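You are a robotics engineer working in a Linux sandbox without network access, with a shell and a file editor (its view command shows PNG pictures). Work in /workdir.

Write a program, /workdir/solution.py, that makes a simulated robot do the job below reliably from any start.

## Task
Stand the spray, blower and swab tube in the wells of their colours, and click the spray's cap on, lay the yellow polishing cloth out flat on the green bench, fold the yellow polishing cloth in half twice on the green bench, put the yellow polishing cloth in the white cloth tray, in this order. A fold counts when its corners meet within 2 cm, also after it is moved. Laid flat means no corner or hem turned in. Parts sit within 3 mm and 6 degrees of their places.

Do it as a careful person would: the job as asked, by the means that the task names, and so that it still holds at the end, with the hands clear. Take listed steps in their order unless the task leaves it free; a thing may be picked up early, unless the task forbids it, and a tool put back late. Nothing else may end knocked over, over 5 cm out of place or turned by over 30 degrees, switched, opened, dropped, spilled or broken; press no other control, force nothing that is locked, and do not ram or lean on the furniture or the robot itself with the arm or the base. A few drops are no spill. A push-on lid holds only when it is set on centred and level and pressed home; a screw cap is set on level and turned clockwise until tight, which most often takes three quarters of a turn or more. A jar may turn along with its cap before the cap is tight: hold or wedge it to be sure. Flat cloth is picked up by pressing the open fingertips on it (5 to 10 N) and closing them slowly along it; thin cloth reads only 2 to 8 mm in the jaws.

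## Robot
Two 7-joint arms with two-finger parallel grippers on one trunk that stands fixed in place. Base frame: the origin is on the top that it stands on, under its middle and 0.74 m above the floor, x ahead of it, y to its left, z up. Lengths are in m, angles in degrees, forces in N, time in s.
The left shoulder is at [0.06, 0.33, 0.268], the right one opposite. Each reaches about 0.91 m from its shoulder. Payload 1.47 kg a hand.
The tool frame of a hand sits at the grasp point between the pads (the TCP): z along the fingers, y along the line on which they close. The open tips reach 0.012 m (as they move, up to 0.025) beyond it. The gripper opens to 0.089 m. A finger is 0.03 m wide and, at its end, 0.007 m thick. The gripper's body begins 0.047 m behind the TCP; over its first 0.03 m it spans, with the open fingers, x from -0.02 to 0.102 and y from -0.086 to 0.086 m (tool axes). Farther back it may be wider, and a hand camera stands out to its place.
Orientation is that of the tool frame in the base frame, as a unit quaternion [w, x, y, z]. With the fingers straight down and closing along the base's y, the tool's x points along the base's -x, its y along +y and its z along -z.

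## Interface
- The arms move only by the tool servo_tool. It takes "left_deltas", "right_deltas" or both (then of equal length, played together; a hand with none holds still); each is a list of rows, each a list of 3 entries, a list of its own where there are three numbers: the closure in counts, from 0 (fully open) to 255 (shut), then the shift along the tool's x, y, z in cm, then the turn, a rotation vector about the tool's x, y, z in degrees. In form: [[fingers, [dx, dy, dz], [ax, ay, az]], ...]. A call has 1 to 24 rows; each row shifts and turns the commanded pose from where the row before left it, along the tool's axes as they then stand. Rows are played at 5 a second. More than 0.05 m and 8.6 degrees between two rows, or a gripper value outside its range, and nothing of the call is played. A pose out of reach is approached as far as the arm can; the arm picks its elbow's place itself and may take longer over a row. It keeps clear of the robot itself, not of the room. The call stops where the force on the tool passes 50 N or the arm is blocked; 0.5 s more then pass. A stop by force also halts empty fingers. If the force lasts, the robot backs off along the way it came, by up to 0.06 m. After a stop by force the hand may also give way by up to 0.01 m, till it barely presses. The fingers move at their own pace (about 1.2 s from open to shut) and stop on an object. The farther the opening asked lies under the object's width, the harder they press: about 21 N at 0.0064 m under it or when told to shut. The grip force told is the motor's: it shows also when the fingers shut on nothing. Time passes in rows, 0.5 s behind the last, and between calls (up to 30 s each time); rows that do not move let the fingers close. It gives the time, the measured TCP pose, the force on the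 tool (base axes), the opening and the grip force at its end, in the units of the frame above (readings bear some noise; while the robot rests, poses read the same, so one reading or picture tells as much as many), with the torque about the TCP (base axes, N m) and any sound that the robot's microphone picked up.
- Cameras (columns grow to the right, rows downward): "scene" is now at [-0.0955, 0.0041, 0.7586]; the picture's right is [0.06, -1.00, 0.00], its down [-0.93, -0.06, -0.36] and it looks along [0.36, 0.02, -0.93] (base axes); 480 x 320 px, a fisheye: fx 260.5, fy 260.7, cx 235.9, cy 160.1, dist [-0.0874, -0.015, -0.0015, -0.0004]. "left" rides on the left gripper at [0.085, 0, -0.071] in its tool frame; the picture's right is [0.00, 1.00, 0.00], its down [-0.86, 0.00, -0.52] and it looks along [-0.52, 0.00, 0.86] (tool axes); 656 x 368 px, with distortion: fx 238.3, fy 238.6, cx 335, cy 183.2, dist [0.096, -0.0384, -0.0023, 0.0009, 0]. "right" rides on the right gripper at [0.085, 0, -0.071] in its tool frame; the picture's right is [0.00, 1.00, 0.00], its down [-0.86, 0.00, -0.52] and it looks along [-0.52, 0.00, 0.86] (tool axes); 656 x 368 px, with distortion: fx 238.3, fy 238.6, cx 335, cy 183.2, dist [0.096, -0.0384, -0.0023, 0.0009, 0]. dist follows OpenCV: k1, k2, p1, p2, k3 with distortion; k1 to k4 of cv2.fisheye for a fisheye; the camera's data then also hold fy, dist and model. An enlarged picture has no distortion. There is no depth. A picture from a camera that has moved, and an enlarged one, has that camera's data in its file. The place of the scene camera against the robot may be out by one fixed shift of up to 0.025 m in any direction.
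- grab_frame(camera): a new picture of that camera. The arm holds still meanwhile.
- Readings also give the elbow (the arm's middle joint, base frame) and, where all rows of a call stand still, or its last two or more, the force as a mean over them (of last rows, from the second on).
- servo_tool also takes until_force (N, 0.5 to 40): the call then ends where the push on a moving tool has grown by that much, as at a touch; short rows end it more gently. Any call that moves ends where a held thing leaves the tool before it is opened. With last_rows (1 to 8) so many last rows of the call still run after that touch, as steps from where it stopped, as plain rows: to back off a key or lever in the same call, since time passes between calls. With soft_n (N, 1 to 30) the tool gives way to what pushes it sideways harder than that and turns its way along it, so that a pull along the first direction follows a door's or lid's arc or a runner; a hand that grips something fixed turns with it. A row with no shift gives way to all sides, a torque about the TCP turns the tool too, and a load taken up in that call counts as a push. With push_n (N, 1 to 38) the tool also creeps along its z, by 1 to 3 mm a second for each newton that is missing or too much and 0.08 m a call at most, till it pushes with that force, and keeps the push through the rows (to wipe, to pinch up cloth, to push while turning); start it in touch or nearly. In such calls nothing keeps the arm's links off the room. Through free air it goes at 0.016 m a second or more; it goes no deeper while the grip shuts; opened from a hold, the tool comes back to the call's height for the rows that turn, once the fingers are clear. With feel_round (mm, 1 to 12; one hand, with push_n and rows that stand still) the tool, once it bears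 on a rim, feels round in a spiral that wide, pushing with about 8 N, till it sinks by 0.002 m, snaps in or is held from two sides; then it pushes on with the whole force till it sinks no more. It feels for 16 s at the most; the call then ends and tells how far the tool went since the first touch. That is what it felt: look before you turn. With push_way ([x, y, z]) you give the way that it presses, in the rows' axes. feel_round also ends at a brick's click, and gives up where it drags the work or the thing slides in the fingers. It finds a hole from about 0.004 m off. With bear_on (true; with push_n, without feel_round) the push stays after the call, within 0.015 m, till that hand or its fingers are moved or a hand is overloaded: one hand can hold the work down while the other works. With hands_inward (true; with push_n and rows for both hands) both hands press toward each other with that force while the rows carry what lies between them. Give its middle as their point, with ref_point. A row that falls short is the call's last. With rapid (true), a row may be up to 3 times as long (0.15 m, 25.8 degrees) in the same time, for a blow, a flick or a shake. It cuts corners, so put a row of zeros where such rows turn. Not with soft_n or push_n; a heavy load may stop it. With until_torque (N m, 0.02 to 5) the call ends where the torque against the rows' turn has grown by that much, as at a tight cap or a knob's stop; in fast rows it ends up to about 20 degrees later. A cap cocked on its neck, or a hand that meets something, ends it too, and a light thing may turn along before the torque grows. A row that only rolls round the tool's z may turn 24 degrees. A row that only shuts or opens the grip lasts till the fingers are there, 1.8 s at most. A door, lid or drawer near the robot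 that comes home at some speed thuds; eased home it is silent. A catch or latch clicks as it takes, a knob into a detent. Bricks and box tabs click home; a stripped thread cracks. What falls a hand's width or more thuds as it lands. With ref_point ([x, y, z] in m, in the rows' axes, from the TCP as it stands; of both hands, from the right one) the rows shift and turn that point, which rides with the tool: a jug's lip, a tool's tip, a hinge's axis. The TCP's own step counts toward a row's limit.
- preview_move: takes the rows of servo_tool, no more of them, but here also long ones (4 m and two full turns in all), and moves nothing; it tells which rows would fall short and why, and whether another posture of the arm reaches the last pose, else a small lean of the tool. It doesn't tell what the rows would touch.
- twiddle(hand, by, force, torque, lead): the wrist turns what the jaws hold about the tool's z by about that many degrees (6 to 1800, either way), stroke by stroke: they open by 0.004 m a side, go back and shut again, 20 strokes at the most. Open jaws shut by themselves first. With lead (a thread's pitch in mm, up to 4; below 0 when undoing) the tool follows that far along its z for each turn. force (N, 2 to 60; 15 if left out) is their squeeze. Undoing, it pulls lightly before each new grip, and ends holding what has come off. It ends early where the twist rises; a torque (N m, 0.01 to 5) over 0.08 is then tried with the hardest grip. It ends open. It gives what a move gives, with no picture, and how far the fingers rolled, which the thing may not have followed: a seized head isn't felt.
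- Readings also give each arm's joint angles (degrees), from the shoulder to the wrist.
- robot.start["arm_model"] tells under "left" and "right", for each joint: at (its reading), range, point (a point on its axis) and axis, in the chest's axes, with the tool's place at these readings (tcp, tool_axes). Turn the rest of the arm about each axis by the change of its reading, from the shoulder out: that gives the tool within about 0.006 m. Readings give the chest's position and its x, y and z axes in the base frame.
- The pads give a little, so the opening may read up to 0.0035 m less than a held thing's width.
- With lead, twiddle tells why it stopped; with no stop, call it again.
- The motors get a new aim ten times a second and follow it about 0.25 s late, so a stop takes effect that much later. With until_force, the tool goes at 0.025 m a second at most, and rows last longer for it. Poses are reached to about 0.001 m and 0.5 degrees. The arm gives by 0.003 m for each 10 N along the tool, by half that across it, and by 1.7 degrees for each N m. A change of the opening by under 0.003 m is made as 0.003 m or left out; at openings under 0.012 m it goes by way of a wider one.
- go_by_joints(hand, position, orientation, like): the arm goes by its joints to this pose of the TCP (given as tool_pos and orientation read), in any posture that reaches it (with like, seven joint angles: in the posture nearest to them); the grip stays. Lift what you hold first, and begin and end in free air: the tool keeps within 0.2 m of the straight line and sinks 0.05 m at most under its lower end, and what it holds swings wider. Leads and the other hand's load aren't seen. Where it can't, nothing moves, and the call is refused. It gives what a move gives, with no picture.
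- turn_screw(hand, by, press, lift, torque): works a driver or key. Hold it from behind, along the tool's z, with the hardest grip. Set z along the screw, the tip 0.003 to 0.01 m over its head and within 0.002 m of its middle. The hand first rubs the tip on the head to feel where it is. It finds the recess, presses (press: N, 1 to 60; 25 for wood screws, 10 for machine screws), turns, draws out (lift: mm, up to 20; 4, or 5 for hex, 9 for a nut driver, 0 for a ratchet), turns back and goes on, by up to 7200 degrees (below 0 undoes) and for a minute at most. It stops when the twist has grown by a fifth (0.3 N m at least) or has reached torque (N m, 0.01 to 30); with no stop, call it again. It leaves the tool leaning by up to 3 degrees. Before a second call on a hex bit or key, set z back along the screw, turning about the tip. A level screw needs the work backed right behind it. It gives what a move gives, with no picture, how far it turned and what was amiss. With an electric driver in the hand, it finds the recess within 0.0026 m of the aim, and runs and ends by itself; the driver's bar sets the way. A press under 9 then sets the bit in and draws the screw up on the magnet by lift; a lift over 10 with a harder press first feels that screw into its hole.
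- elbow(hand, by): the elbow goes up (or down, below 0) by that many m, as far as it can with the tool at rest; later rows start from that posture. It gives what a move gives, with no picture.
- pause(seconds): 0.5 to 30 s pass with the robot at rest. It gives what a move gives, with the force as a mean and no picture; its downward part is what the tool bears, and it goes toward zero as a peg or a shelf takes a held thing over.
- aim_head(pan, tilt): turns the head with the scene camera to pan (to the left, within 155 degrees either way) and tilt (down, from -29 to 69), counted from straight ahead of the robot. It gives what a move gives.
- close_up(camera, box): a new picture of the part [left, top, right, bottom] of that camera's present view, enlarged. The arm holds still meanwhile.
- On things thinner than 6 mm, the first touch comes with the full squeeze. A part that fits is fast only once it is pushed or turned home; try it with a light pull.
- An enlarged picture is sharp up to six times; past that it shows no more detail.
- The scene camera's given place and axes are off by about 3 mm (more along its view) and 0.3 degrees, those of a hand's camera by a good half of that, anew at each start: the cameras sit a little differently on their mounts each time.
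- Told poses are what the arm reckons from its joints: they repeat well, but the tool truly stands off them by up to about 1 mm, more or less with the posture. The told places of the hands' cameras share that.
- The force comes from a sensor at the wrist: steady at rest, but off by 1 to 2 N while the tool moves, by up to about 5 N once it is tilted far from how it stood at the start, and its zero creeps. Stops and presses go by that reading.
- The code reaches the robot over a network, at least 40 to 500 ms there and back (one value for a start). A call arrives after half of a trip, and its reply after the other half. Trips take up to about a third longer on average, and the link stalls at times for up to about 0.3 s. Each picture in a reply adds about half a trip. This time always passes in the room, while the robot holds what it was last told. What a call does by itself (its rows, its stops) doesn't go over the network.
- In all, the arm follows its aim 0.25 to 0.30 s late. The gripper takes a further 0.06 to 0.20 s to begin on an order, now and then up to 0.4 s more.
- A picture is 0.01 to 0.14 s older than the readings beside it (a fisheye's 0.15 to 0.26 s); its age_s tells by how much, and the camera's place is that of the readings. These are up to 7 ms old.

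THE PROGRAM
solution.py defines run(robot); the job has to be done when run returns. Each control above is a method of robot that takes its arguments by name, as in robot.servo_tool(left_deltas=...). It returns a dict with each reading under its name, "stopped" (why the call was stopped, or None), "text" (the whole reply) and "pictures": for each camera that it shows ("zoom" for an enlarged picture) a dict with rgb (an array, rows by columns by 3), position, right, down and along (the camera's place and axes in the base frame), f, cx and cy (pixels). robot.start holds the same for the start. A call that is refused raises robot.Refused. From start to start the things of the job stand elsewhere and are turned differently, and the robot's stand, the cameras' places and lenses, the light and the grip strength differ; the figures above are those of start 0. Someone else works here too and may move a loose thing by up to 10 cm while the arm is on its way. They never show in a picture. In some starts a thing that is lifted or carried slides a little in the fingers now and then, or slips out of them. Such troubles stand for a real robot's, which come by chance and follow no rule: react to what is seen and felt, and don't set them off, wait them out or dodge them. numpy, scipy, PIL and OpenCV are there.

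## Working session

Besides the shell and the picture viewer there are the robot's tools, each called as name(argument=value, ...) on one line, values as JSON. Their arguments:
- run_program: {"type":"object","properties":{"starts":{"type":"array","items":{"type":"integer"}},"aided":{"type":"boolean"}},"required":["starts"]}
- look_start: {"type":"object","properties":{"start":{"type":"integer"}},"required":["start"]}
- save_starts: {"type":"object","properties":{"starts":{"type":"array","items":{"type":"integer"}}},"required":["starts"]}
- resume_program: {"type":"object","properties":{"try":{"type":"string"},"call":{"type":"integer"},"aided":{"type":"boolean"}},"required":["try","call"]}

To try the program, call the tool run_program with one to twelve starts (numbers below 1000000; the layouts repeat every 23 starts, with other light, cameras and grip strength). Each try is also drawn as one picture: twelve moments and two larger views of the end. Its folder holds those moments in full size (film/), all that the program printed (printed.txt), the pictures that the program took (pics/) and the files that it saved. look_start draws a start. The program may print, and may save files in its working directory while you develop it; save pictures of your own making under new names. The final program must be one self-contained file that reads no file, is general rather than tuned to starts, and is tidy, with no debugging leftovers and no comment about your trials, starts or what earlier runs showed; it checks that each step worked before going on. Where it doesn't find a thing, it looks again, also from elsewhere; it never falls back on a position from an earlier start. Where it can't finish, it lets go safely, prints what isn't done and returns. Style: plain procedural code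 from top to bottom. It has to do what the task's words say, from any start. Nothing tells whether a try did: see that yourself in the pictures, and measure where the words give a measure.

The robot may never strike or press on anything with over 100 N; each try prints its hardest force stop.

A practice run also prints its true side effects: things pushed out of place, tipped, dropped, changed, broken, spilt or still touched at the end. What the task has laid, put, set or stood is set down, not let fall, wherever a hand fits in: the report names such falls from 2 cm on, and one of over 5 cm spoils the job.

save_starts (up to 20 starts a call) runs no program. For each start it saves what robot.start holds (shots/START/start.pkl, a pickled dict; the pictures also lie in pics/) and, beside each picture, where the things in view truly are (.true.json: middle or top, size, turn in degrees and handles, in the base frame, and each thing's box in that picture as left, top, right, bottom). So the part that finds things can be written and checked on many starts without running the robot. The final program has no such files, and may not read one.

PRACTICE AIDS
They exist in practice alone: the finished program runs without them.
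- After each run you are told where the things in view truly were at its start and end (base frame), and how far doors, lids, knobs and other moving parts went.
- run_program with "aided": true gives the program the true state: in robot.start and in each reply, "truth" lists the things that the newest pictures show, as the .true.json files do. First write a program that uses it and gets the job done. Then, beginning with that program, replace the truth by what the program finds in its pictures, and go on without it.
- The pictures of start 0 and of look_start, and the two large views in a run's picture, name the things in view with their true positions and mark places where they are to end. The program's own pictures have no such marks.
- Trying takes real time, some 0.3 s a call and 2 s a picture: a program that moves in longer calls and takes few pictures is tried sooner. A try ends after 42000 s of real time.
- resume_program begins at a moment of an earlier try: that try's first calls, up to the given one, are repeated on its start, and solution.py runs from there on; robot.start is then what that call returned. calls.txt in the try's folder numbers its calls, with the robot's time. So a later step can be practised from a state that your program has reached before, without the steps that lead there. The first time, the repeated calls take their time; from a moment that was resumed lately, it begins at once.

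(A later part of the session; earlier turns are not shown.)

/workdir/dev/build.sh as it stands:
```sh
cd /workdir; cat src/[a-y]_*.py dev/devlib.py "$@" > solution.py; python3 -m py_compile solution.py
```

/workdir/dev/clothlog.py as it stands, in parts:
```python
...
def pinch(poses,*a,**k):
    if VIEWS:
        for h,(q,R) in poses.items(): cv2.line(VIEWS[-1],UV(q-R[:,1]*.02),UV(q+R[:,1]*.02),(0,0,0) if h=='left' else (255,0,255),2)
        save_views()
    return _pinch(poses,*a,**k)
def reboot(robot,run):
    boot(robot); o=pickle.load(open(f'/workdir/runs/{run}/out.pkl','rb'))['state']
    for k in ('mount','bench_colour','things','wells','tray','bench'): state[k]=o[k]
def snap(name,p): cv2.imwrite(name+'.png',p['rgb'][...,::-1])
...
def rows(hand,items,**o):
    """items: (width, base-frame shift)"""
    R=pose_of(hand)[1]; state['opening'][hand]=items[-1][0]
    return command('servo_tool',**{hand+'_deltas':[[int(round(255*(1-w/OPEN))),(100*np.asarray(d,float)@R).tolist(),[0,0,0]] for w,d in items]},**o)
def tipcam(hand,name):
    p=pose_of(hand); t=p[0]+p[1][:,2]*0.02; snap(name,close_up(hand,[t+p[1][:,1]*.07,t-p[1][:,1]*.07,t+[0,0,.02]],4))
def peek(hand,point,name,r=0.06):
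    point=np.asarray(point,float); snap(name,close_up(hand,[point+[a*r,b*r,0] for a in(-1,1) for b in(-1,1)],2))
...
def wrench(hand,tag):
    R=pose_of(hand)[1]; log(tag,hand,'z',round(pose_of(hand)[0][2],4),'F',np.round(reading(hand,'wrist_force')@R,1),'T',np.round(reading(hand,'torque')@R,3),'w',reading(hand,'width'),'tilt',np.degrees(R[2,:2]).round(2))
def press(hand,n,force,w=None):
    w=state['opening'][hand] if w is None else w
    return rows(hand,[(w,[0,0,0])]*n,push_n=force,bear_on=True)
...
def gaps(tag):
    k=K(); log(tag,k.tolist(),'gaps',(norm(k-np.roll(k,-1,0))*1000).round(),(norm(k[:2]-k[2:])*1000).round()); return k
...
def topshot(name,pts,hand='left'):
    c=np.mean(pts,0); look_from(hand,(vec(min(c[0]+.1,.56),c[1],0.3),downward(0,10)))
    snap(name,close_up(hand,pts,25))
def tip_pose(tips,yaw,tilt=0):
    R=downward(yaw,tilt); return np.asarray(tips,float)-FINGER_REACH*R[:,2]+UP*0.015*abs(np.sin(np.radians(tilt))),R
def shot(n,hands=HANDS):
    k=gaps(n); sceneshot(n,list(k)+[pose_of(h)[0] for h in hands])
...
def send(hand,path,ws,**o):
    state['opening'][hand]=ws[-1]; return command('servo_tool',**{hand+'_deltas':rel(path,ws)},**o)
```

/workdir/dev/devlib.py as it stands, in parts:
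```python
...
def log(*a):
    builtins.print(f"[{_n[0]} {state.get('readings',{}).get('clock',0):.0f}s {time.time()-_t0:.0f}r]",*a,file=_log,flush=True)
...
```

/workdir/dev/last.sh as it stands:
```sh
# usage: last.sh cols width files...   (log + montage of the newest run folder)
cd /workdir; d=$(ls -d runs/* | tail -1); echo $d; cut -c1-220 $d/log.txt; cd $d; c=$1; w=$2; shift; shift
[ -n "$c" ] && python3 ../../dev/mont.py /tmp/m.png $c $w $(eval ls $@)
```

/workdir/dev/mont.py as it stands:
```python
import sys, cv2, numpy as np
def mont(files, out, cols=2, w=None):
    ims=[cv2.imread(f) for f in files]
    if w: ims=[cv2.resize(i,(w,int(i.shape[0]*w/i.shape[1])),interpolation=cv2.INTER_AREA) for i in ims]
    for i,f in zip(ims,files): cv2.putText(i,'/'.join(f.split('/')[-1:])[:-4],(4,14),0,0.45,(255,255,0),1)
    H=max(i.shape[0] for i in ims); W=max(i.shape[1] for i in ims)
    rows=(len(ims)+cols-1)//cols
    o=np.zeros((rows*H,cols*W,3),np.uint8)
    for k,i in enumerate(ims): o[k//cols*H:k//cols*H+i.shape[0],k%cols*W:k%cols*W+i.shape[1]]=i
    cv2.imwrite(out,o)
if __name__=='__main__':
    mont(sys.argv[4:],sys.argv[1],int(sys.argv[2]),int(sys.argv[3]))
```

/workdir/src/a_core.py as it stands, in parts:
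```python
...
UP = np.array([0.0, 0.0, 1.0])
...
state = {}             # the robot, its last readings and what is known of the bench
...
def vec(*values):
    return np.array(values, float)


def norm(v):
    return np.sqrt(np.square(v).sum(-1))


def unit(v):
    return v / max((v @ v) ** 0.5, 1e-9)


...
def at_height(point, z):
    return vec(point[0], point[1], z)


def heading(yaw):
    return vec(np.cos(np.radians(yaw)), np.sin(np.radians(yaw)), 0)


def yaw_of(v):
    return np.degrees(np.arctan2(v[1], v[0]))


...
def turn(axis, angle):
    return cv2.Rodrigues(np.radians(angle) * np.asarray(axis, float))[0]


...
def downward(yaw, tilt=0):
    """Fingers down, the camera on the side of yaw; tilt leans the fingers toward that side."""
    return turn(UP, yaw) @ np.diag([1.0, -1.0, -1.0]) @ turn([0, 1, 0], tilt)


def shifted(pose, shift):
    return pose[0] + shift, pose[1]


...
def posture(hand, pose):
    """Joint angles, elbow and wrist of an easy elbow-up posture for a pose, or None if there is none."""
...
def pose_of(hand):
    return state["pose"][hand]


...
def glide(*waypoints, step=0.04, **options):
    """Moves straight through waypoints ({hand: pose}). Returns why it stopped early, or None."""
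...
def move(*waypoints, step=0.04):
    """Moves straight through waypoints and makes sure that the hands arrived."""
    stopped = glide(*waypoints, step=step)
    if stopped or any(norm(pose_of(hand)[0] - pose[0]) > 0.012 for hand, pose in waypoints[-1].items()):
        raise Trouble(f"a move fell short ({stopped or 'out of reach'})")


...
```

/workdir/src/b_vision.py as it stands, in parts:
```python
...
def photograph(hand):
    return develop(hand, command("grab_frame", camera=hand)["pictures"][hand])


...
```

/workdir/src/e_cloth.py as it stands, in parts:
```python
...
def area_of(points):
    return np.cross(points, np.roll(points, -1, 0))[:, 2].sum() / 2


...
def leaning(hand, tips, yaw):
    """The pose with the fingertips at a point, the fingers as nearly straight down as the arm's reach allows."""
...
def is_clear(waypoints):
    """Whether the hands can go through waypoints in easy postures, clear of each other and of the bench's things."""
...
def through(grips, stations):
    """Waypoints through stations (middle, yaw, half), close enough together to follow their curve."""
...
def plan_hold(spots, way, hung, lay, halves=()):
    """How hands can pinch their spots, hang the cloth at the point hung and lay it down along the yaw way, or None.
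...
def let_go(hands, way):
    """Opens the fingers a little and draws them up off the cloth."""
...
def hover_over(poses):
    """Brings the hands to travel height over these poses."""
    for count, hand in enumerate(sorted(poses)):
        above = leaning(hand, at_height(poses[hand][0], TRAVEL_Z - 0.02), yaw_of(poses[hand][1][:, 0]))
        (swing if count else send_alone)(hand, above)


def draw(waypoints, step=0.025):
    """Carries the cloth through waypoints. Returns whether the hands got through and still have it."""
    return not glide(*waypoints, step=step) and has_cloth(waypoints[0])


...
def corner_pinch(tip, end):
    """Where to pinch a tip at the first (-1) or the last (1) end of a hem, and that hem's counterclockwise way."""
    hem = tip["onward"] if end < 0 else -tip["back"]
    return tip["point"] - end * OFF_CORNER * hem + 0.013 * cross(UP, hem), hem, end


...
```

View /tmp/m.png

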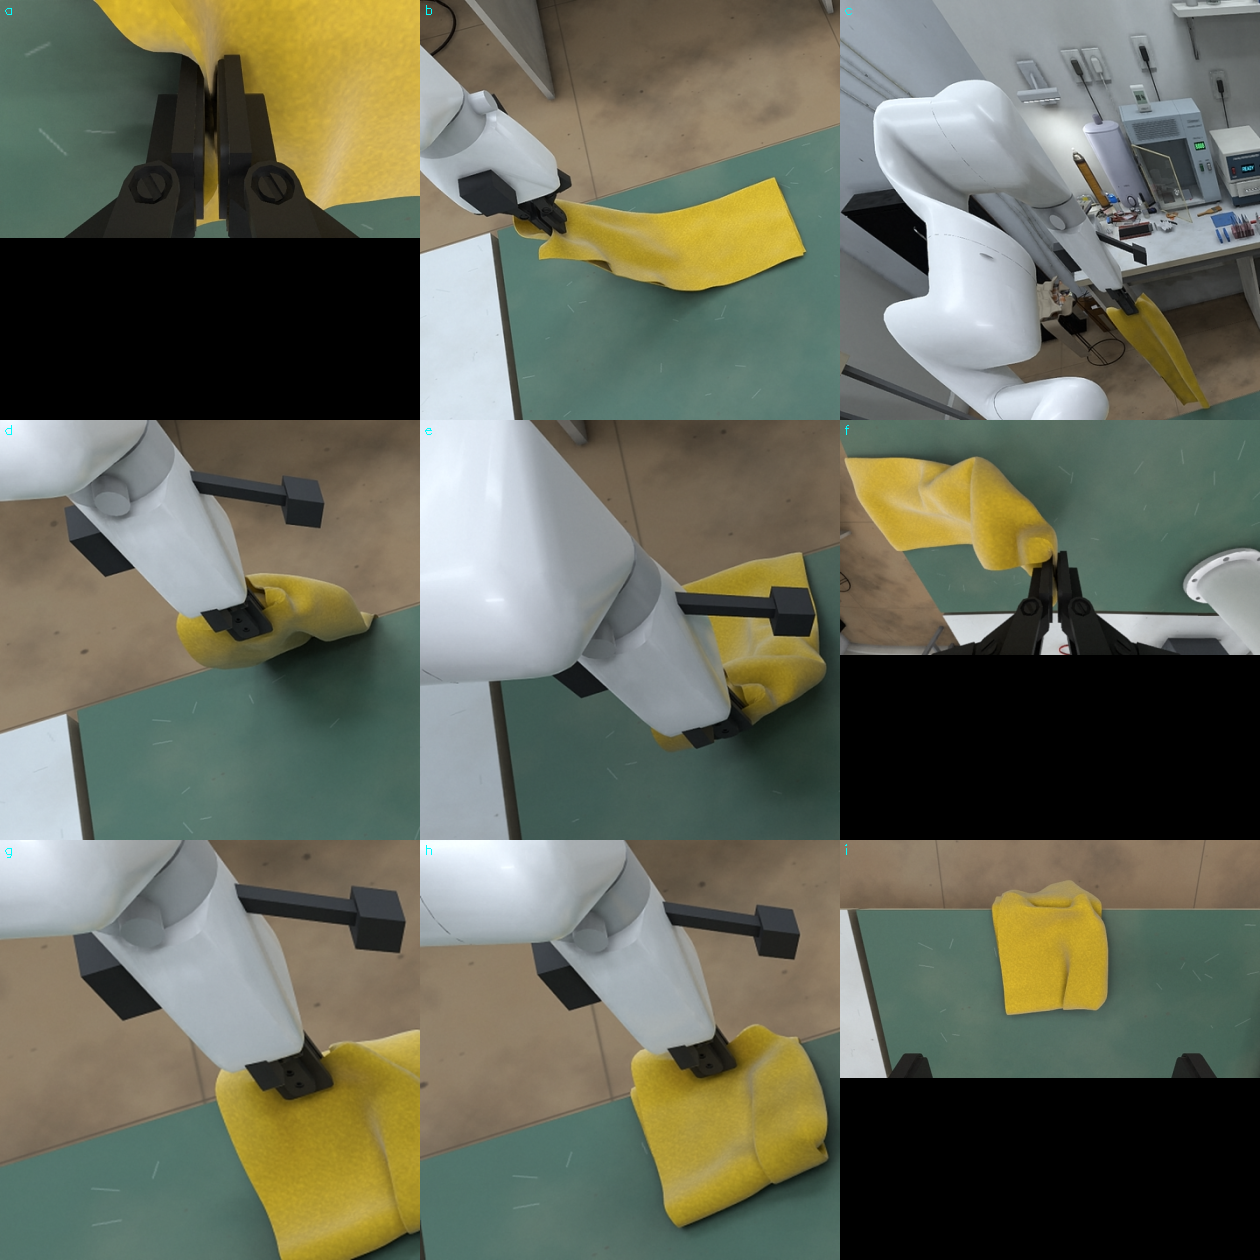

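```bash
cd /workdir
python3 - <<'E'
import re
s=open('/workdir/dev/mont.py').read()
s=s.replace("if w: ims=[cv2.resize(i,(w,int(i.shape[0]*w/i.shape[1])),interpolation=cv2.INTER_AREA) for i in ims]","if w: ims=[cv2.resize(i,None,fx=min(w/i.shape[1],.75*w/i.shape[0]),fy=min(w/i.shape[1],.75*w/i.shape[0]),interpolation=cv2.INTER_AREA) for i in ims]")
open('/workdir/dev/mont.py','w').write(s)
E
cat > dev/e18.py <<'E'
def true_tips(k):
    k=np.array([at_height(p,0) for p in k]); idx=[0,1,2,3] if area_of(k)>0 else [3,2,1,0]; k=k[idx]
    return idx,[dict(point=k[i],onward=unit(k[(i+1)%4]-k[i]),back=unit(k[i-1]-k[i])) for i in range(4)]
def run(robot):
    reboot(robot,'028_start1')
    k=gaps('start'); idx,tips=true_tips(k); F=0.6; y0=0.055
    i=min((i for i in range(4) if norm(tips[i]['point']-tips[(i+1)%4]['point'])>.33),key=lambda i:tips[i]['point'][0]+tips[(i+1)%4]['point'][0])
    spots={'left':corner_pinch(tips[i],-1),'right':corner_pinch(tips[(i+1)%4],1)}
    X=F-0.015-0.187; hang=0.285-0.022
    def lay(grips,half,way):
        st=[(vec(X,y,z),0,half) for y,z in ((-0.04,hang+0.02),(0.12,hang-0.035),(y0+0.19,0.095))]
        w=through(grips,st); return w if is_clear(w) else None
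    plan=plan_hold(spots,-90,vec(X,0.0,hang+0.03),lay); log(plan and plan['grips'])
    grips,half=plan['grips'],plan['half']
    hover_over(plan['poses']); pinch(plan['poses'],1); gaps('pinched')
    draw(plan['lift']); shot('a'); w=lay(grips,half,0)
    draw(w[:4]); shot('b'); draw(w[3:]); shot('c'); k=gaps('laid')
    snap('d',photograph('left')); snap('e',photograph('right'))
    a,b=k[idx[i-1]],k[idx[(i+2)%4]]; mid=at_height((a+b)/2,0); yaw=yaw_of(b-a); n=heading(yaw+90)
    st=[(mid+s*n+z*UP,yaw,half-0.002) for s,z in ((0.15,0.09),(0.08,0.06),(0.03,0.028),(0.012,0.008))]
    w=through(grips,st); log(is_clear(w)); draw(w,step=0.015); shot('f')
    let_go(grips,-n); gaps('end'); topshot('g',[vec(X+a,mid[1]+0.07+b,0) for a in (-.2,.2) for b in (-.1,.1)])
E
sh dev/build.sh dev/clothlog.py dev/e18.py
```

```text
(no output)
```

resume_program(try="028_start1", call=61, aided=true)

```text
start 1: the program ran to its end; ended at 196 s after 37 calls; force stops 0; side effects: none; picture: runs/043_start1/film.png
truly, at the start (base frame, m): cleaner spray middle [0.275, -0.362, 0.055], turned 29.0 degrees; dust blower middle [0.118, -0.224, 0.063], turned -90.0 degrees; swab tube middle [0.587, -0.326, 0.045], turned -157.0 degrees; spray cap middle [0.51, -0.358, 0.015], turned -42.0 degrees; yellow polishing cloth middle [0.262, 0.199, 0.02], its own corners [[0.325, 0.157, 0.001], [0.372, 0.218, 0.014], [0.195, 0.275, 0.001], [0.24, 0.071, 0.003]], 23% lying open; green bench top [0.21, 0.05, 0.0], turned 90.0 degrees; white cloth tray top [0.43, -0.17, 0.004], turned 90.0 degrees; white cloth tray middle [0.43, -0.17, 0.013], turned 90.0 degrees
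truly, at the end (base frame, m): cleaner spray middle [0.275, -0.362, 0.055], turned 29.0 degrees; dust blower middle [0.118, -0.224, 0.063], turned -90.0 degrees; swab tube middle [0.587, -0.326, 0.045], turned -157.0 degrees; spray cap middle [0.51, -0.358, 0.015], turned -42.0 degrees; yellow polishing cloth middle [0.384, 0.104, 0.004], its own corners [[0.566, 0.042, 0.005], [0.571, 0.038, 0.003], [0.196, 0.038, 0.007], [0.209, 0.038, 0.016]], 49% lying open; green bench top [0.21, 0.05, 0.0], turned 90.0 degrees; white cloth tray top [0.43, -0.17, 0.004], turned 90.0 degrees; white cloth tray middle [0.43, -0.17, 0.013], turned 90.0 degrees
```

```bash
cd /workdir; sh dev/last.sh 3 480 '[a-i].png'
```

```text
runs/043_start1
[1 144s 1r] start [[0.305, 0.003, 0.001], [0.589, -0.002, 0.003], [0.592, 0.368, 0.001], [0.308, 0.374, 0.008]] gaps [284. 370. 284. 371.] [464. 469.]
[1 144s 1r] {'left': (-1, 0), 'right': (1, 0)}
[6 158s 17r] pinched left 0.0029 0.0261
[7 160s 26r] pinched right 0.0024 0.026
[8 160s 28r] pinched [[0.306, 0.013, 0.001], [0.582, 0.002, 0.001], [0.582, 0.379, 0.001], [0.324, 0.359, 0.022]] gaps [276. 377. 260. 347.] [458. 441.]
[11 169s 64r] a [[0.584, -0.003, 0.288], [0.571, -0.008, 0.021], [0.196, -0.011, 0.033], [0.228, 0.001, 0.311]] gaps [267. 375. 280. 357.] [464. 449.]
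[15 173s 84r] b [[0.582, 0.116, 0.232], [0.573, 0.034, 0.008], [0.198, 0.039, 0.001], [0.231, 0.118, 0.251]] gaps [239. 375. 264. 352.] [455. 428.]
[19 176s 104r] c [[0.581, 0.237, 0.101], [0.571, 0.039, 0.013], [0.198, 0.047, 0.012], [0.234, 0.244, 0.12]] gaps [217. 373. 228. 348.] [437. 409.]
[22 176s 110r] laid [[0.581, 0.237, 0.101], [0.571, 0.039, 0.013], [0.198, 0.047, 0.012], [0.234, 0.243, 0.12]] gaps [217. 373. 227. 348.] [437. 408.]
[24 176s 115r] True
[26 182s 138r] f [[0.568, 0.047, 0.009], [0.571, 0.041, 0.011], [0.196, 0.041, 0.011], [0.219, 0.059, 0.03]] gaps [  7. 375.  35. 350.] [372. 353.]
[32 188s 155r] end [[0.566, 0.042, 0.005], [0.571, 0.038, 0.003], [0.196, 0.038, 0.007], [0.209, 0.038, 0.016]] gaps [  7. 375.  16. 357.] [370. 362.]
```

View /tmp/m.png

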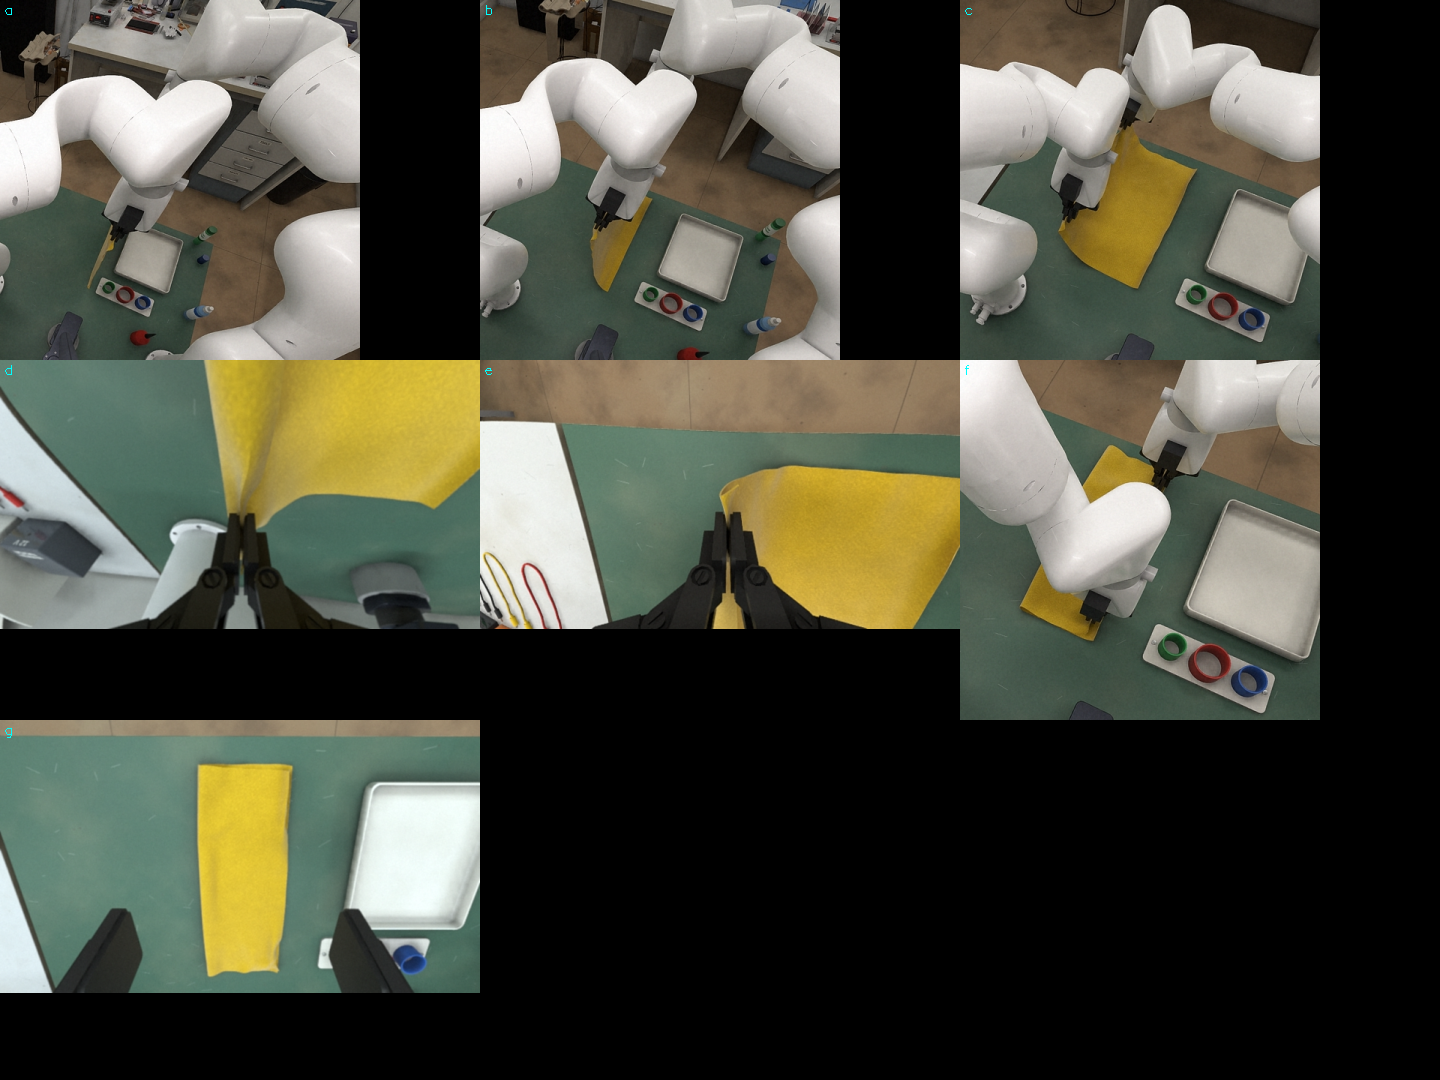

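```bash
cd /workdir
cp dev/e18.py dev/e21.py
cat > dev/e18.py <<'E'
def reach_of(w): return np.interp(w,(0,.022,.033,.044,.067,.0888),(.0244,.0253,.0245,.0238,.0196,.0123))
def run(robot):
    reboot(robot,'028_start1')
    k=gaps('start'); hand='left'; F=0.6; ys=0.175; OV=0.024; LEAN=25
    slide=F+OV-k[:2,0].mean()
    p=tip_pose([F-0.01-slide,ys-0.012,0.004],-90); state['opening'][hand]=0
    hover_over({hand:p}); move({hand:shifted(p,0.02*UP)}); glide({hand:p},step=0.006)
    press(hand,3,3); rows(hand,[(0,[slide/10,0,0])]*10,push_n=3); wrench(hand,'slid'); k=gaps('slid')
    glide({hand:shifted(pose_of(hand),0.04*UP)},step=0.02); shot('a',[hand])
    y=k[:2,1].mean()+0.06
    def P(x,z,w,lean=LEAN,y=y):
        R=turn([0,1,0],lean)@downward(-90); return vec(x,y,z)-reach_of(w)*R[:,2]+R[:,1]*w/2,R
    W=0.08; state['opening'][hand]=W; log(posture(hand,P(F+.03,.03,W)),posture(hand,P(F+.03,-.026,W)))
    move({hand:P(F+.03,.03,W)}); move({hand:P(F+.028,-.026,W)},step=0.012); tipcam(hand,'b')
    move({hand:P(F+.012,-.026,W)},{hand:P(F+.004,-.008,W)},{hand:P(F+.003,.002,W)},step=0.005); tipcam(hand,'c')
    ws=np.r_[np.linspace(W,0.01,9),0]; send(hand,[P(F+.003,.002+.003*(1-w/W),w) for w in ws],ws); wrench(hand,'shut'); tipcam(hand,'d'); k=gaps('clamped')
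    xe=k[2:,0].mean(); ye=k[2:,1].mean()+0.06
    Q=lambda s,z,lean:{hand:P(F+s*(xe+0.02-F),z,0,lean,y+s*(ye-y))}
    move(Q(.05,.035,20),Q(.15,.065,10),Q(.33,.085,0),step=0.02); shot('e',[hand])
    move(Q(.65,.075,-10),step=0.02); shot('f',[hand])
    move(Q(.92,.035,-15),Q(1,.01,-15),step=0.015); shot('g',[hand]); tipcam(hand,'h')
    ws=np.linspace(0,0.04,6); send(hand,[P(xe+.02,.01+.26*w,w,-15,ye) for w in ws],ws)
    gaps('opened'); glide({hand:shifted(pose_of(hand),[-.025,0,0])},step=0.006); glide({hand:shifted(pose_of(hand),[0,0,.05])},step=0.02); gaps('end')
    topshot('i',[vec(xe+.09+a,ye+b,0) for a in (-.12,.12) for b in (-.1,.1)])
E
sh dev/build.sh dev/clothlog.py dev/e18.py
```

```text
(no output)
```

resume_program(try="043_start1", call=37, aided=true)

```text
start 1: the program crashed; ended at 93 s after 3 calls; force stops 0; side effects: polishing cloth is still touched; picture: runs/044_start1/film.png
truly, at the start (base frame, m): cleaner spray middle [0.275, -0.362, 0.055], turned 29.0 degrees; dust blower middle [0.118, -0.224, 0.063], turned -90.0 degrees; swab tube middle [0.587, -0.326, 0.045], turned -157.0 degrees; spray cap middle [0.51, -0.358, 0.015], turned -42.0 degrees; yellow polishing cloth middle [0.262, 0.199, 0.02], its own corners [[0.325, 0.157, 0.001], [0.372, 0.218, 0.014], [0.195, 0.275, 0.001], [0.24, 0.071, 0.003]], 23% lying open; green bench top [0.21, 0.05, 0.0], turned 90.0 degrees; white cloth tray top [0.43, -0.17, 0.004], turned 90.0 degrees; white cloth tray middle [0.43, -0.17, 0.013], turned 90.0 degrees
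truly, at the end (base frame, m): cleaner spray middle [0.275, -0.362, 0.055], turned 29.0 degrees; dust blower middle [0.118, -0.224, 0.063], turned -90.0 degrees; swab tube middle [0.587, -0.326, 0.045], turned -157.0 degrees; spray cap middle [0.51, -0.358, 0.015], turned -42.0 degrees; yellow polishing cloth middle [0.326, 0.29, 0.016], its own corners [[0.263, 0.31, 0.02], [0.354, 0.343, 0.023], [0.461, 0.287, 0.001], [0.292, 0.404, 0.018]], 25% lying open; green bench top [0.21, 0.05, 0.0], turned 90.0 degrees; white cloth tray top [0.43, -0.17, 0.004], turned 90.0 degrees; white cloth tray middle [0.43, -0.17, 0.013], turned 90.0 degrees
Traceback (most recent call last):
  File "solution.py", line 1496, in run
    hover_over({hand:p}); move({hand:shifted(p,0.02*UP)}); glide({hand:p},step=0.006)
    ~~~~~~~~~~^^^^^^^^^^
  File "solution.py", line 1195, in hover_over
    (swing if count else send_alone)(hand, above)
    ~~~~~~~~~~~~~~~~~~~~~~~~~~~~~~~~^^^^^^^^^^^^^
  File "solution.py", line 586, in send_alone
    swing(other, parking(other))
    ~~~~~^^^^^^^^^^^^^^^^^^^^^^^
  File "solution.py", line 246, in swing
    raise Trouble(f"a move fell short ({stopped})")
<run_path>.Trouble: a move fell short (stopped (right hand): the held thing left the tool; the commanded pose is now the measured one)
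```

```bash
cd /workdir; sh dev/last.sh 3 480 '[a-i].png'; head -3 runs/043_start1/calls.txt | cut -c1-150;  tail -3 runs/043_start1/calls.txt | cut -c1-150
```

```text
runs/044_start1
[1 89s 226r] start [[0.406, 0.049, 0.001], [0.395, -0.025, 0.001], [0.487, 0.33, 0.001], [0.296, 0.405, 0.013]] gaps [ 75. 367. 206. 373.] [292. 441.]
[3 93s 250r] STOP go_by_joints stopped (right hand): the held thing left the tool
1 3.8 s go_by_joints
2 6.4 s go_by_joints
3 6.6 s grab_frame
96 194.8 s servo_tool
97 195.1 s grab_frame
98 195.4 s close_upls: cannot access '[a-i].png': No such file or directory
Traceback (most recent call last):
  File "/workdir/runs/044_start1/../../dev/mont.py", line 12, in <module>
    mont(sys.argv[4:],sys.argv[1],int(sys.argv[2]),int(sys.argv[3]))
    ~~~~^^^^^^^^^^^^^^^^^^^^^^^^^^^^^^^^^^^^^^^^^^^^^^^^^^^^^^^^^^^^
  File "/workdir/runs/044_start1/../../dev/mont.py", line 6, in mont
    H=max(i.shape[0] for i in ims); W=max(i.shape[1] for i in ims)
ValueError: max() iterable argument is empty
```

resume_program(try="043_start1", call=98, aided=true)

```text
start 1: the program ran to its end; ended at 241 s after 42 calls; force stops 0; side effects: none; picture: runs/045_start1/film.png
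truly, at the start (base frame, m): cleaner spray middle [0.275, -0.362, 0.055], turned 29.0 degrees; dust blower middle [0.118, -0.224, 0.063], turned -90.0 degrees; swab tube middle [0.587, -0.326, 0.045], turned -157.0 degrees; spray cap middle [0.51, -0.358, 0.015], turned -42.0 degrees; yellow polishing cloth middle [0.262, 0.199, 0.02], its own corners [[0.325, 0.157, 0.001], [0.372, 0.218, 0.014], [0.195, 0.275, 0.001], [0.24, 0.071, 0.003]], 23% lying open; green bench top [0.21, 0.05, 0.0], turned 90.0 degrees; white cloth tray top [0.43, -0.17, 0.004], turned 90.0 degrees; white cloth tray middle [0.43, -0.17, 0.013], turned 90.0 degrees
truly, at the end (base frame, m): cleaner spray middle [0.275, -0.362, 0.055], turned 29.0 degrees; dust blower middle [0.118, -0.224, 0.063], turned -90.0 degrees; swab tube middle [0.587, -0.326, 0.045], turned -157.0 degrees; spray cap middle [0.51, -0.358, 0.015], turned -42.0 degrees; yellow polishing cloth middle [0.336, 0.118, 0.005], its own corners [[0.258, 0.045, 0.029], [0.254, 0.057, 0.021], [0.243, 0.053, 0.004], [0.249, 0.056, 0.016]], 27% lying open; green bench top [0.21, 0.05, 0.0], turned 90.0 degrees; white cloth tray top [0.43, -0.17, 0.004], turned 90.0 degrees; white cloth tray middle [0.43, -0.17, 0.013], turned 90.0 degrees
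```

```bash
cd /workdir; sh dev/last.sh 3 480 '[a-i].png'
```

```text
runs/045_start1
[1 195s 141r] start [[0.566, 0.042, 0.005], [0.571, 0.038, 0.003], [0.196, 0.038, 0.007], [0.209, 0.038, 0.016]] gaps [  7. 375.  16. 357.] [370. 362.]
[6 206s 161r] slid left z 0.0266 F [ 0.1  1.4 -3.2] T [0.02 0.06 0.02] w 0.0 tilt [-0.08  0.08]
[7 206s 163r] slid [[0.613, 0.043, 0.002], [0.618, 0.042, 0.0], [0.242, 0.054, 0.006], [0.255, 0.054, 0.016]] gaps [  5. 376.  16. 358.] [371. 364.]
[9 208s 167r] a [[0.613, 0.043, 0.003], [0.618, 0.042, 0.001], [0.242, 0.054, 0.006], [0.255, 0.054, 0.016]] gaps [  5. 376.  16. 358.] [371. 364.]
[11 208s 168r] (array([ 19.4402,  55.4228,   0.    ,  59.8064,   8.0864,  88.5218, -72.3878]), array([0.3156, 0.2398, 0.3911]), array([0.639 , 0.1257, 0.3152])) (array([ 19.5145,  60.1159,   0.    ,  60.749 ,   8.1617,  
[17 218s 191r] shut left z 0.0298 F [-0.3  3.4 -3.4] T [-0.02   0.059  0.038] w 0.0029 tilt [ 0.02 24.06]
[19 218s 194r] clamped [[0.62, 0.041, 0.003], [0.623, 0.046, 0.011], [0.249, 0.054, 0.006], [0.262, 0.054, 0.016]] gaps [ 10. 374.  16. 358.] [371. 361.]
[21 222s 211r] e [[0.477, 0.039, 0.096], [0.495, 0.05, 0.098], [0.249, 0.054, 0.006], [0.262, 0.054, 0.017]] gaps [ 21. 263.  17. 230.] [246. 247.]
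[25 224s 228r] f [[0.362, 0.044, 0.081], [0.386, 0.053, 0.09], [0.249, 0.054, 0.006], [0.262, 0.054, 0.017]] gaps [ 27. 161.  17. 119.] [136. 144.]
[29 228s 251r] g [[0.26, 0.046, 0.03], [0.282, 0.063, 0.036], [0.243, 0.053, 0.004], [0.252, 0.059, 0.02]] gaps [28. 51. 19. 18.] [32. 34.]
[34 231s 268r] opened [[0.258, 0.045, 0.029], [0.254, 0.057, 0.021], [0.243, 0.053, 0.004], [0.249, 0.056, 0.016]] gaps [15. 21. 14. 19.] [30.  7.]
[37 234s 271r] end [[0.258, 0.045, 0.029], [0.254, 0.057, 0.021], [0.243, 0.053, 0.004], [0.249, 0.056, 0.016]] gaps [15. 21. 14. 19.] [30.  7.]
```

View /tmp/m.png

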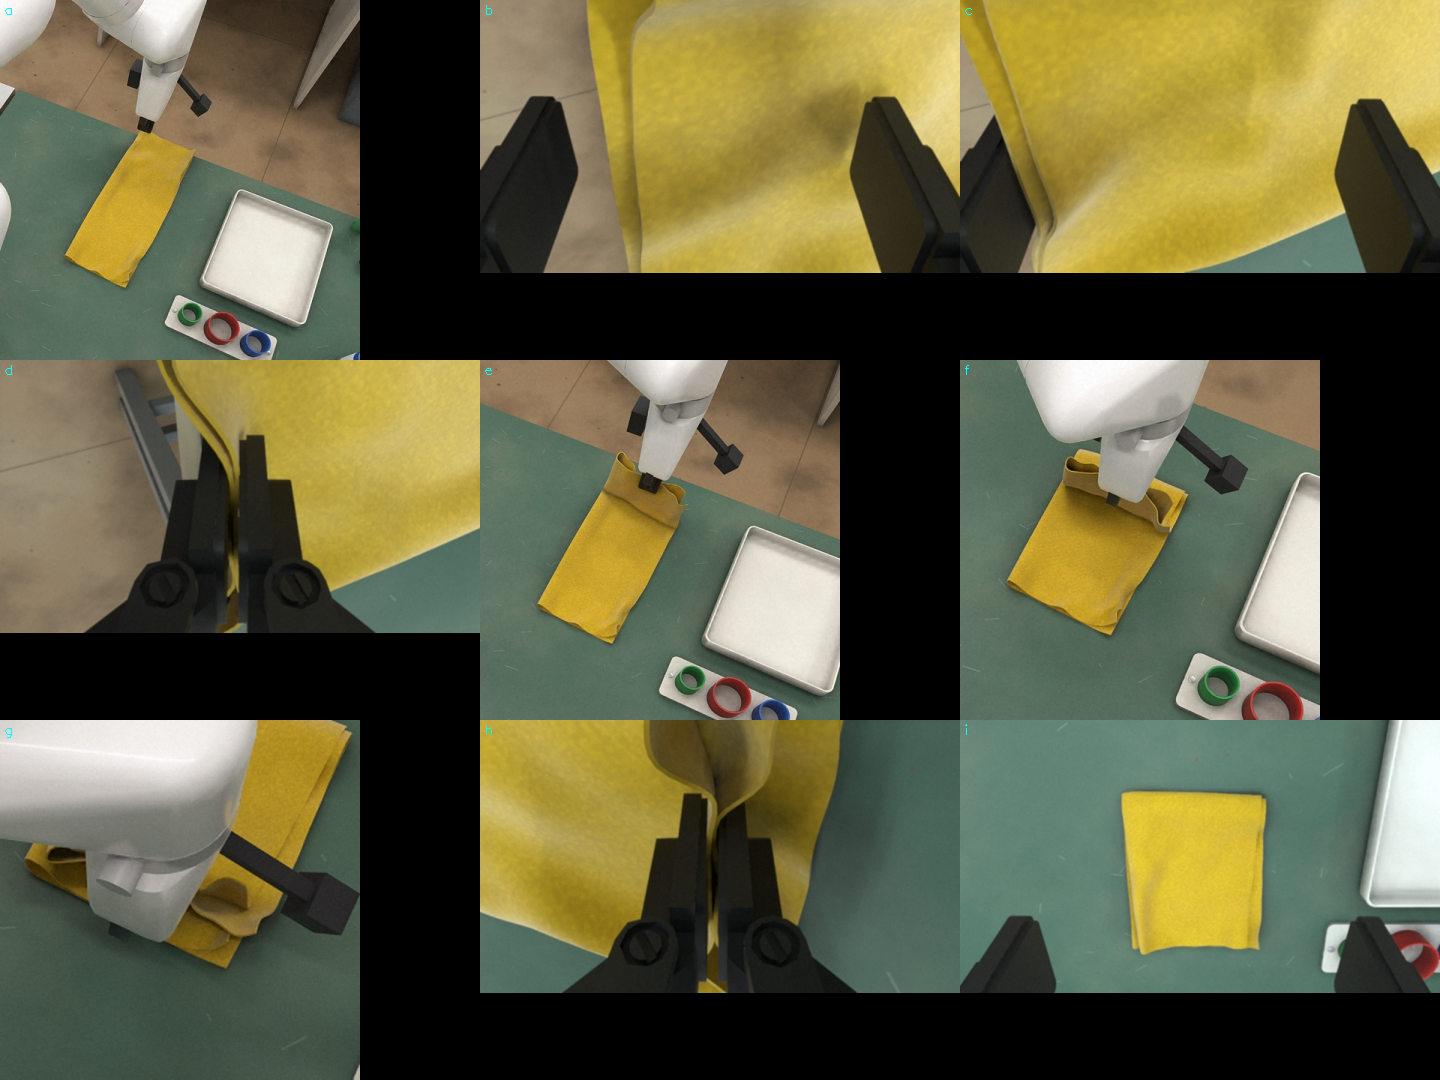

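```bash
cd /workdir
cp dev/e18.py dev/e22.py
cat >> dev/clothlog.py <<'E'
def reach_of(w): return np.interp(w,(0,.022,.033,.044,.067,.0888),(.0244,.0253,.0245,.0238,.0196,.0123))
def pat(hand,p,yaw,force=6,top=0.025,wipe=None):
    P=lambda z:leaning(hand,at_height(p,z),yaw)
    glide({hand:P(top)},step=0.02); glide({hand:P(0.004)},step=0.006); press(hand,2,force)
    if wipe is not None: rows(hand,[(0,wipe/4)]*4,push_n=force)
    glide({hand:shifted(pose_of(hand),top*UP)},step=0.02)
def side(name,p,hand='left',yaw=0,d=(0,0,0)):
    move({hand:leaning(hand,at_height(p+d,0.05),yaw)}); peek(hand,p,name,0.05)
E
cat > dev/e18.py <<'E'
def run(robot):
    reboot(robot,'028_start1')
    k=gaps('start'); hand='left'; F=0.6; ys=0.175; OV=0.024; LEAN=25
    c=at_height(k[3],0); state['opening'][hand]=0
    hover_over({hand:(c,downward(-90))}); side('a',c+[.02,.01,0],d=[0,.07,0],yaw=-90)
    move({hand:leaning(hand,c+[0,0,.06],0)})
    pat(hand,c+[.04,.014,0],0); gaps('pat1'); pat(hand,c+[.012,.016,0],0); gaps('pat2');  pat(hand,c+[.005,.004,0],0); gaps('pat3')
    side('b',c+[.02,.01,0],d=[0,.07,0],yaw=-90)
    slide=F+OV-k[:2,0].mean()
    p=tip_pose([F-0.01-slide,ys-0.012,0.004],-90)
    move({hand:shifted(p,0.04*UP)}); glide({hand:p},step=0.008)
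    press(hand,3,3); rows(hand,[(0,[slide/10,0,0])]*10,push_n=3); k=gaps('slid')
    glide({hand:shifted(pose_of(hand),0.04*UP)},step=0.02)
    OFF=0.04; y=k[:2,1].mean()+OFF
    def P(x,z,w,lean=LEAN,y=y):
        R=turn([0,1,0],lean)@downward(-90); return vec(x,y,z)-reach_of(w)*R[:,2]+R[:,1]*w/2,R
    W=0.08; state['opening'][hand]=W
    move({hand:P(F+.03,.03,W)}); move({hand:P(F+.028,-.022,W)},step=0.012)
    move({hand:P(F+.014,-.022,W)},{hand:P(F+.005,-.008,W)},{hand:P(F+.003,.002,W)},step=0.005)
    ws=np.r_[np.linspace(W,0.01,9),0]; send(hand,[P(F+.003,.002+.003*(1-w/W),w) for w in ws],ws); wrench(hand,'shut'); k=gaps('clamped')
    xe=k[2:,0].mean(); ye=k[2:,1].mean()+OFF
    Q=lambda s,z,lean:{hand:P(F+s*(xe+0.024-F),z,0,lean,y+s*(ye-y))}
    move(Q(.05,.035,20),Q(.15,.065,10),Q(.33,.085,0),Q(.65,.075,-10),step=0.02); shot('c',[hand])
    move(Q(.92,.035,-15),Q(1,.01,-15),step=0.015); shot('d',[hand])
    ws=np.linspace(0,0.04,6); send(hand,[P(xe+.024,.01+.26*w,w,-15,ye) for w in ws],ws)
    gaps('opened'); glide({hand:shifted(pose_of(hand),[0,0,.05])},step=0.02); k=gaps('end')
    state['opening'][hand]=0; c=at_height(k.mean(0),0); side('e',c+[.02,.02,0],d=[0,.07,0],yaw=-90)
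    pat(hand,c+[.025,.03,0],-90,top=.035); gaps('pat1'); pat(hand,c+[.01,.012,0],-90,top=.035); gaps('pat2'); side('f',c+[.02,.02,0],d=[0,.07,0],yaw=-90)
    topshot('g',[vec(xe+.09+a,ye+b,0) for a in (-.12,.12) for b in (-.1,.1)])
E
sh dev/build.sh dev/clothlog.py dev/e18.py
```

```text
(no output)
```

resume_program(try="043_start1", call=98, aided=true)

```text
start 1: the program ran to its end; ended at 274 s after 64 calls; force stops 0; side effects: none; picture: runs/046_start1/film.png
truly, at the start (base frame, m): cleaner spray middle [0.275, -0.362, 0.055], turned 29.0 degrees; dust blower middle [0.118, -0.224, 0.063], turned -90.0 degrees; swab tube middle [0.587, -0.326, 0.045], turned -157.0 degrees; spray cap middle [0.51, -0.358, 0.015], turned -42.0 degrees; yellow polishing cloth middle [0.262, 0.199, 0.02], its own corners [[0.325, 0.157, 0.001], [0.372, 0.218, 0.014], [0.195, 0.275, 0.001], [0.24, 0.071, 0.003]], 23% lying open; green bench top [0.21, 0.05, 0.0], turned 90.0 degrees; white cloth tray top [0.43, -0.17, 0.004], turned 90.0 degrees; white cloth tray middle [0.43, -0.17, 0.013], turned 90.0 degrees
truly, at the end (base frame, m): cleaner spray middle [0.275, -0.362, 0.055], turned 29.0 degrees; dust blower middle [0.118, -0.224, 0.063], turned -90.0 degrees; swab tube middle [0.587, -0.326, 0.045], turned -157.0 degrees; spray cap middle [0.51, -0.358, 0.015], turned -42.0 degrees; yellow polishing cloth middle [0.339, 0.112, 0.005], its own corners [[0.253, 0.032, 0.012], [0.251, 0.047, 0.008], [0.244, 0.051, 0.003], [0.245, 0.046, 0.005]], 26% lying open; green bench top [0.21, 0.05, 0.0], turned 90.0 degrees; white cloth tray top [0.43, -0.17, 0.004], turned 90.0 degrees; white cloth tray middle [0.43, -0.17, 0.013],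 turned 90.0 degrees
```

```bash
cd /workdir; sh dev/last.sh 3 480 '[a-i].png'
```

```text
runs/046_start1
[1 195s 1r] start [[0.566, 0.042, 0.005], [0.571, 0.038, 0.003], [0.196, 0.038, 0.007], [0.209, 0.038, 0.016]] gaps [  7. 375.  16. 357.] [370. 362.]
[10 208s 20r] pat1 [[0.566, 0.042, 0.005], [0.571, 0.038, 0.003], [0.197, 0.037, 0.004], [0.208, 0.044, 0.023]] gaps [  7. 374.  23. 358.] [369. 364.]
[15 214s 32r] pat2 [[0.566, 0.042, 0.005], [0.571, 0.038, 0.003], [0.197, 0.036, 0.004], [0.202, 0.036, 0.016]] gaps [  7. 374.  13. 364.] [369. 369.]
[20 219s 43r] pat3 [[0.566, 0.042, 0.005], [0.571, 0.038, 0.003], [0.197, 0.036, 0.003], [0.201, 0.034, 0.013]] gaps [  7. 374.  11. 365.] [369. 370.]
[27 231s 63r] slid [[0.614, 0.044, 0.003], [0.619, 0.041, 0.001], [0.242, 0.054, 0.003], [0.246, 0.052, 0.014]] gaps [  6. 377.  12. 368.] [372. 373.]
[32 241s 84r] shut left z 0.0297 F [-0.1  3.5 -3.9] T [-0.02   0.001  0.022] w 0.0029 tilt [-0.11 24.29]
[33 241s 86r] clamped [[0.621, 0.038, 0.01], [0.617, 0.043, 0.02], [0.25, 0.051, 0.003], [0.254, 0.048, 0.013]] gaps [ 12. 367.  11. 367.] [371. 363.]
[35 245s 107r] c [[0.386, 0.032, 0.086], [0.386, 0.047, 0.09], [0.25, 0.051, 0.003], [0.254, 0.049, 0.013]] gaps [ 16. 161.  11. 152.] [160. 153.]
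[39 249s 127r] d [[0.261, 0.034, 0.022], [0.271, 0.05, 0.031], [0.245, 0.052, 0.003], [0.247, 0.049, 0.013]] gaps [21. 38. 11. 22.] [31. 30.]
[43 251s 138r] opened [[0.254, 0.033, 0.016], [0.251, 0.048, 0.012], [0.244, 0.052, 0.003], [0.246, 0.047, 0.009]] gaps [16. 12.  8. 18.] [25.  6.]
[45 253s 140r] end [[0.254, 0.033, 0.016], [0.251, 0.048, 0.012], [0.244, 0.052, 0.003], [0.246, 0.047, 0.009]] gaps [16. 12.  8. 18.] [25.  6.]
[52 261s 157r] pat1 [[0.254, 0.032, 0.014], [0.251, 0.048, 0.009], [0.244, 0.052, 0.002], [0.245, 0.047, 0.006]] gaps [17. 11.  6. 19.] [25.  7.]
[57 266s 174r] pat2 [[0.253, 0.032, 0.012], [0.251, 0.047, 0.008], [0.244, 0.051, 0.003], [0.245, 0.046, 0.005]] gaps [16.  9.  5. 18.] [23.  7.]
```

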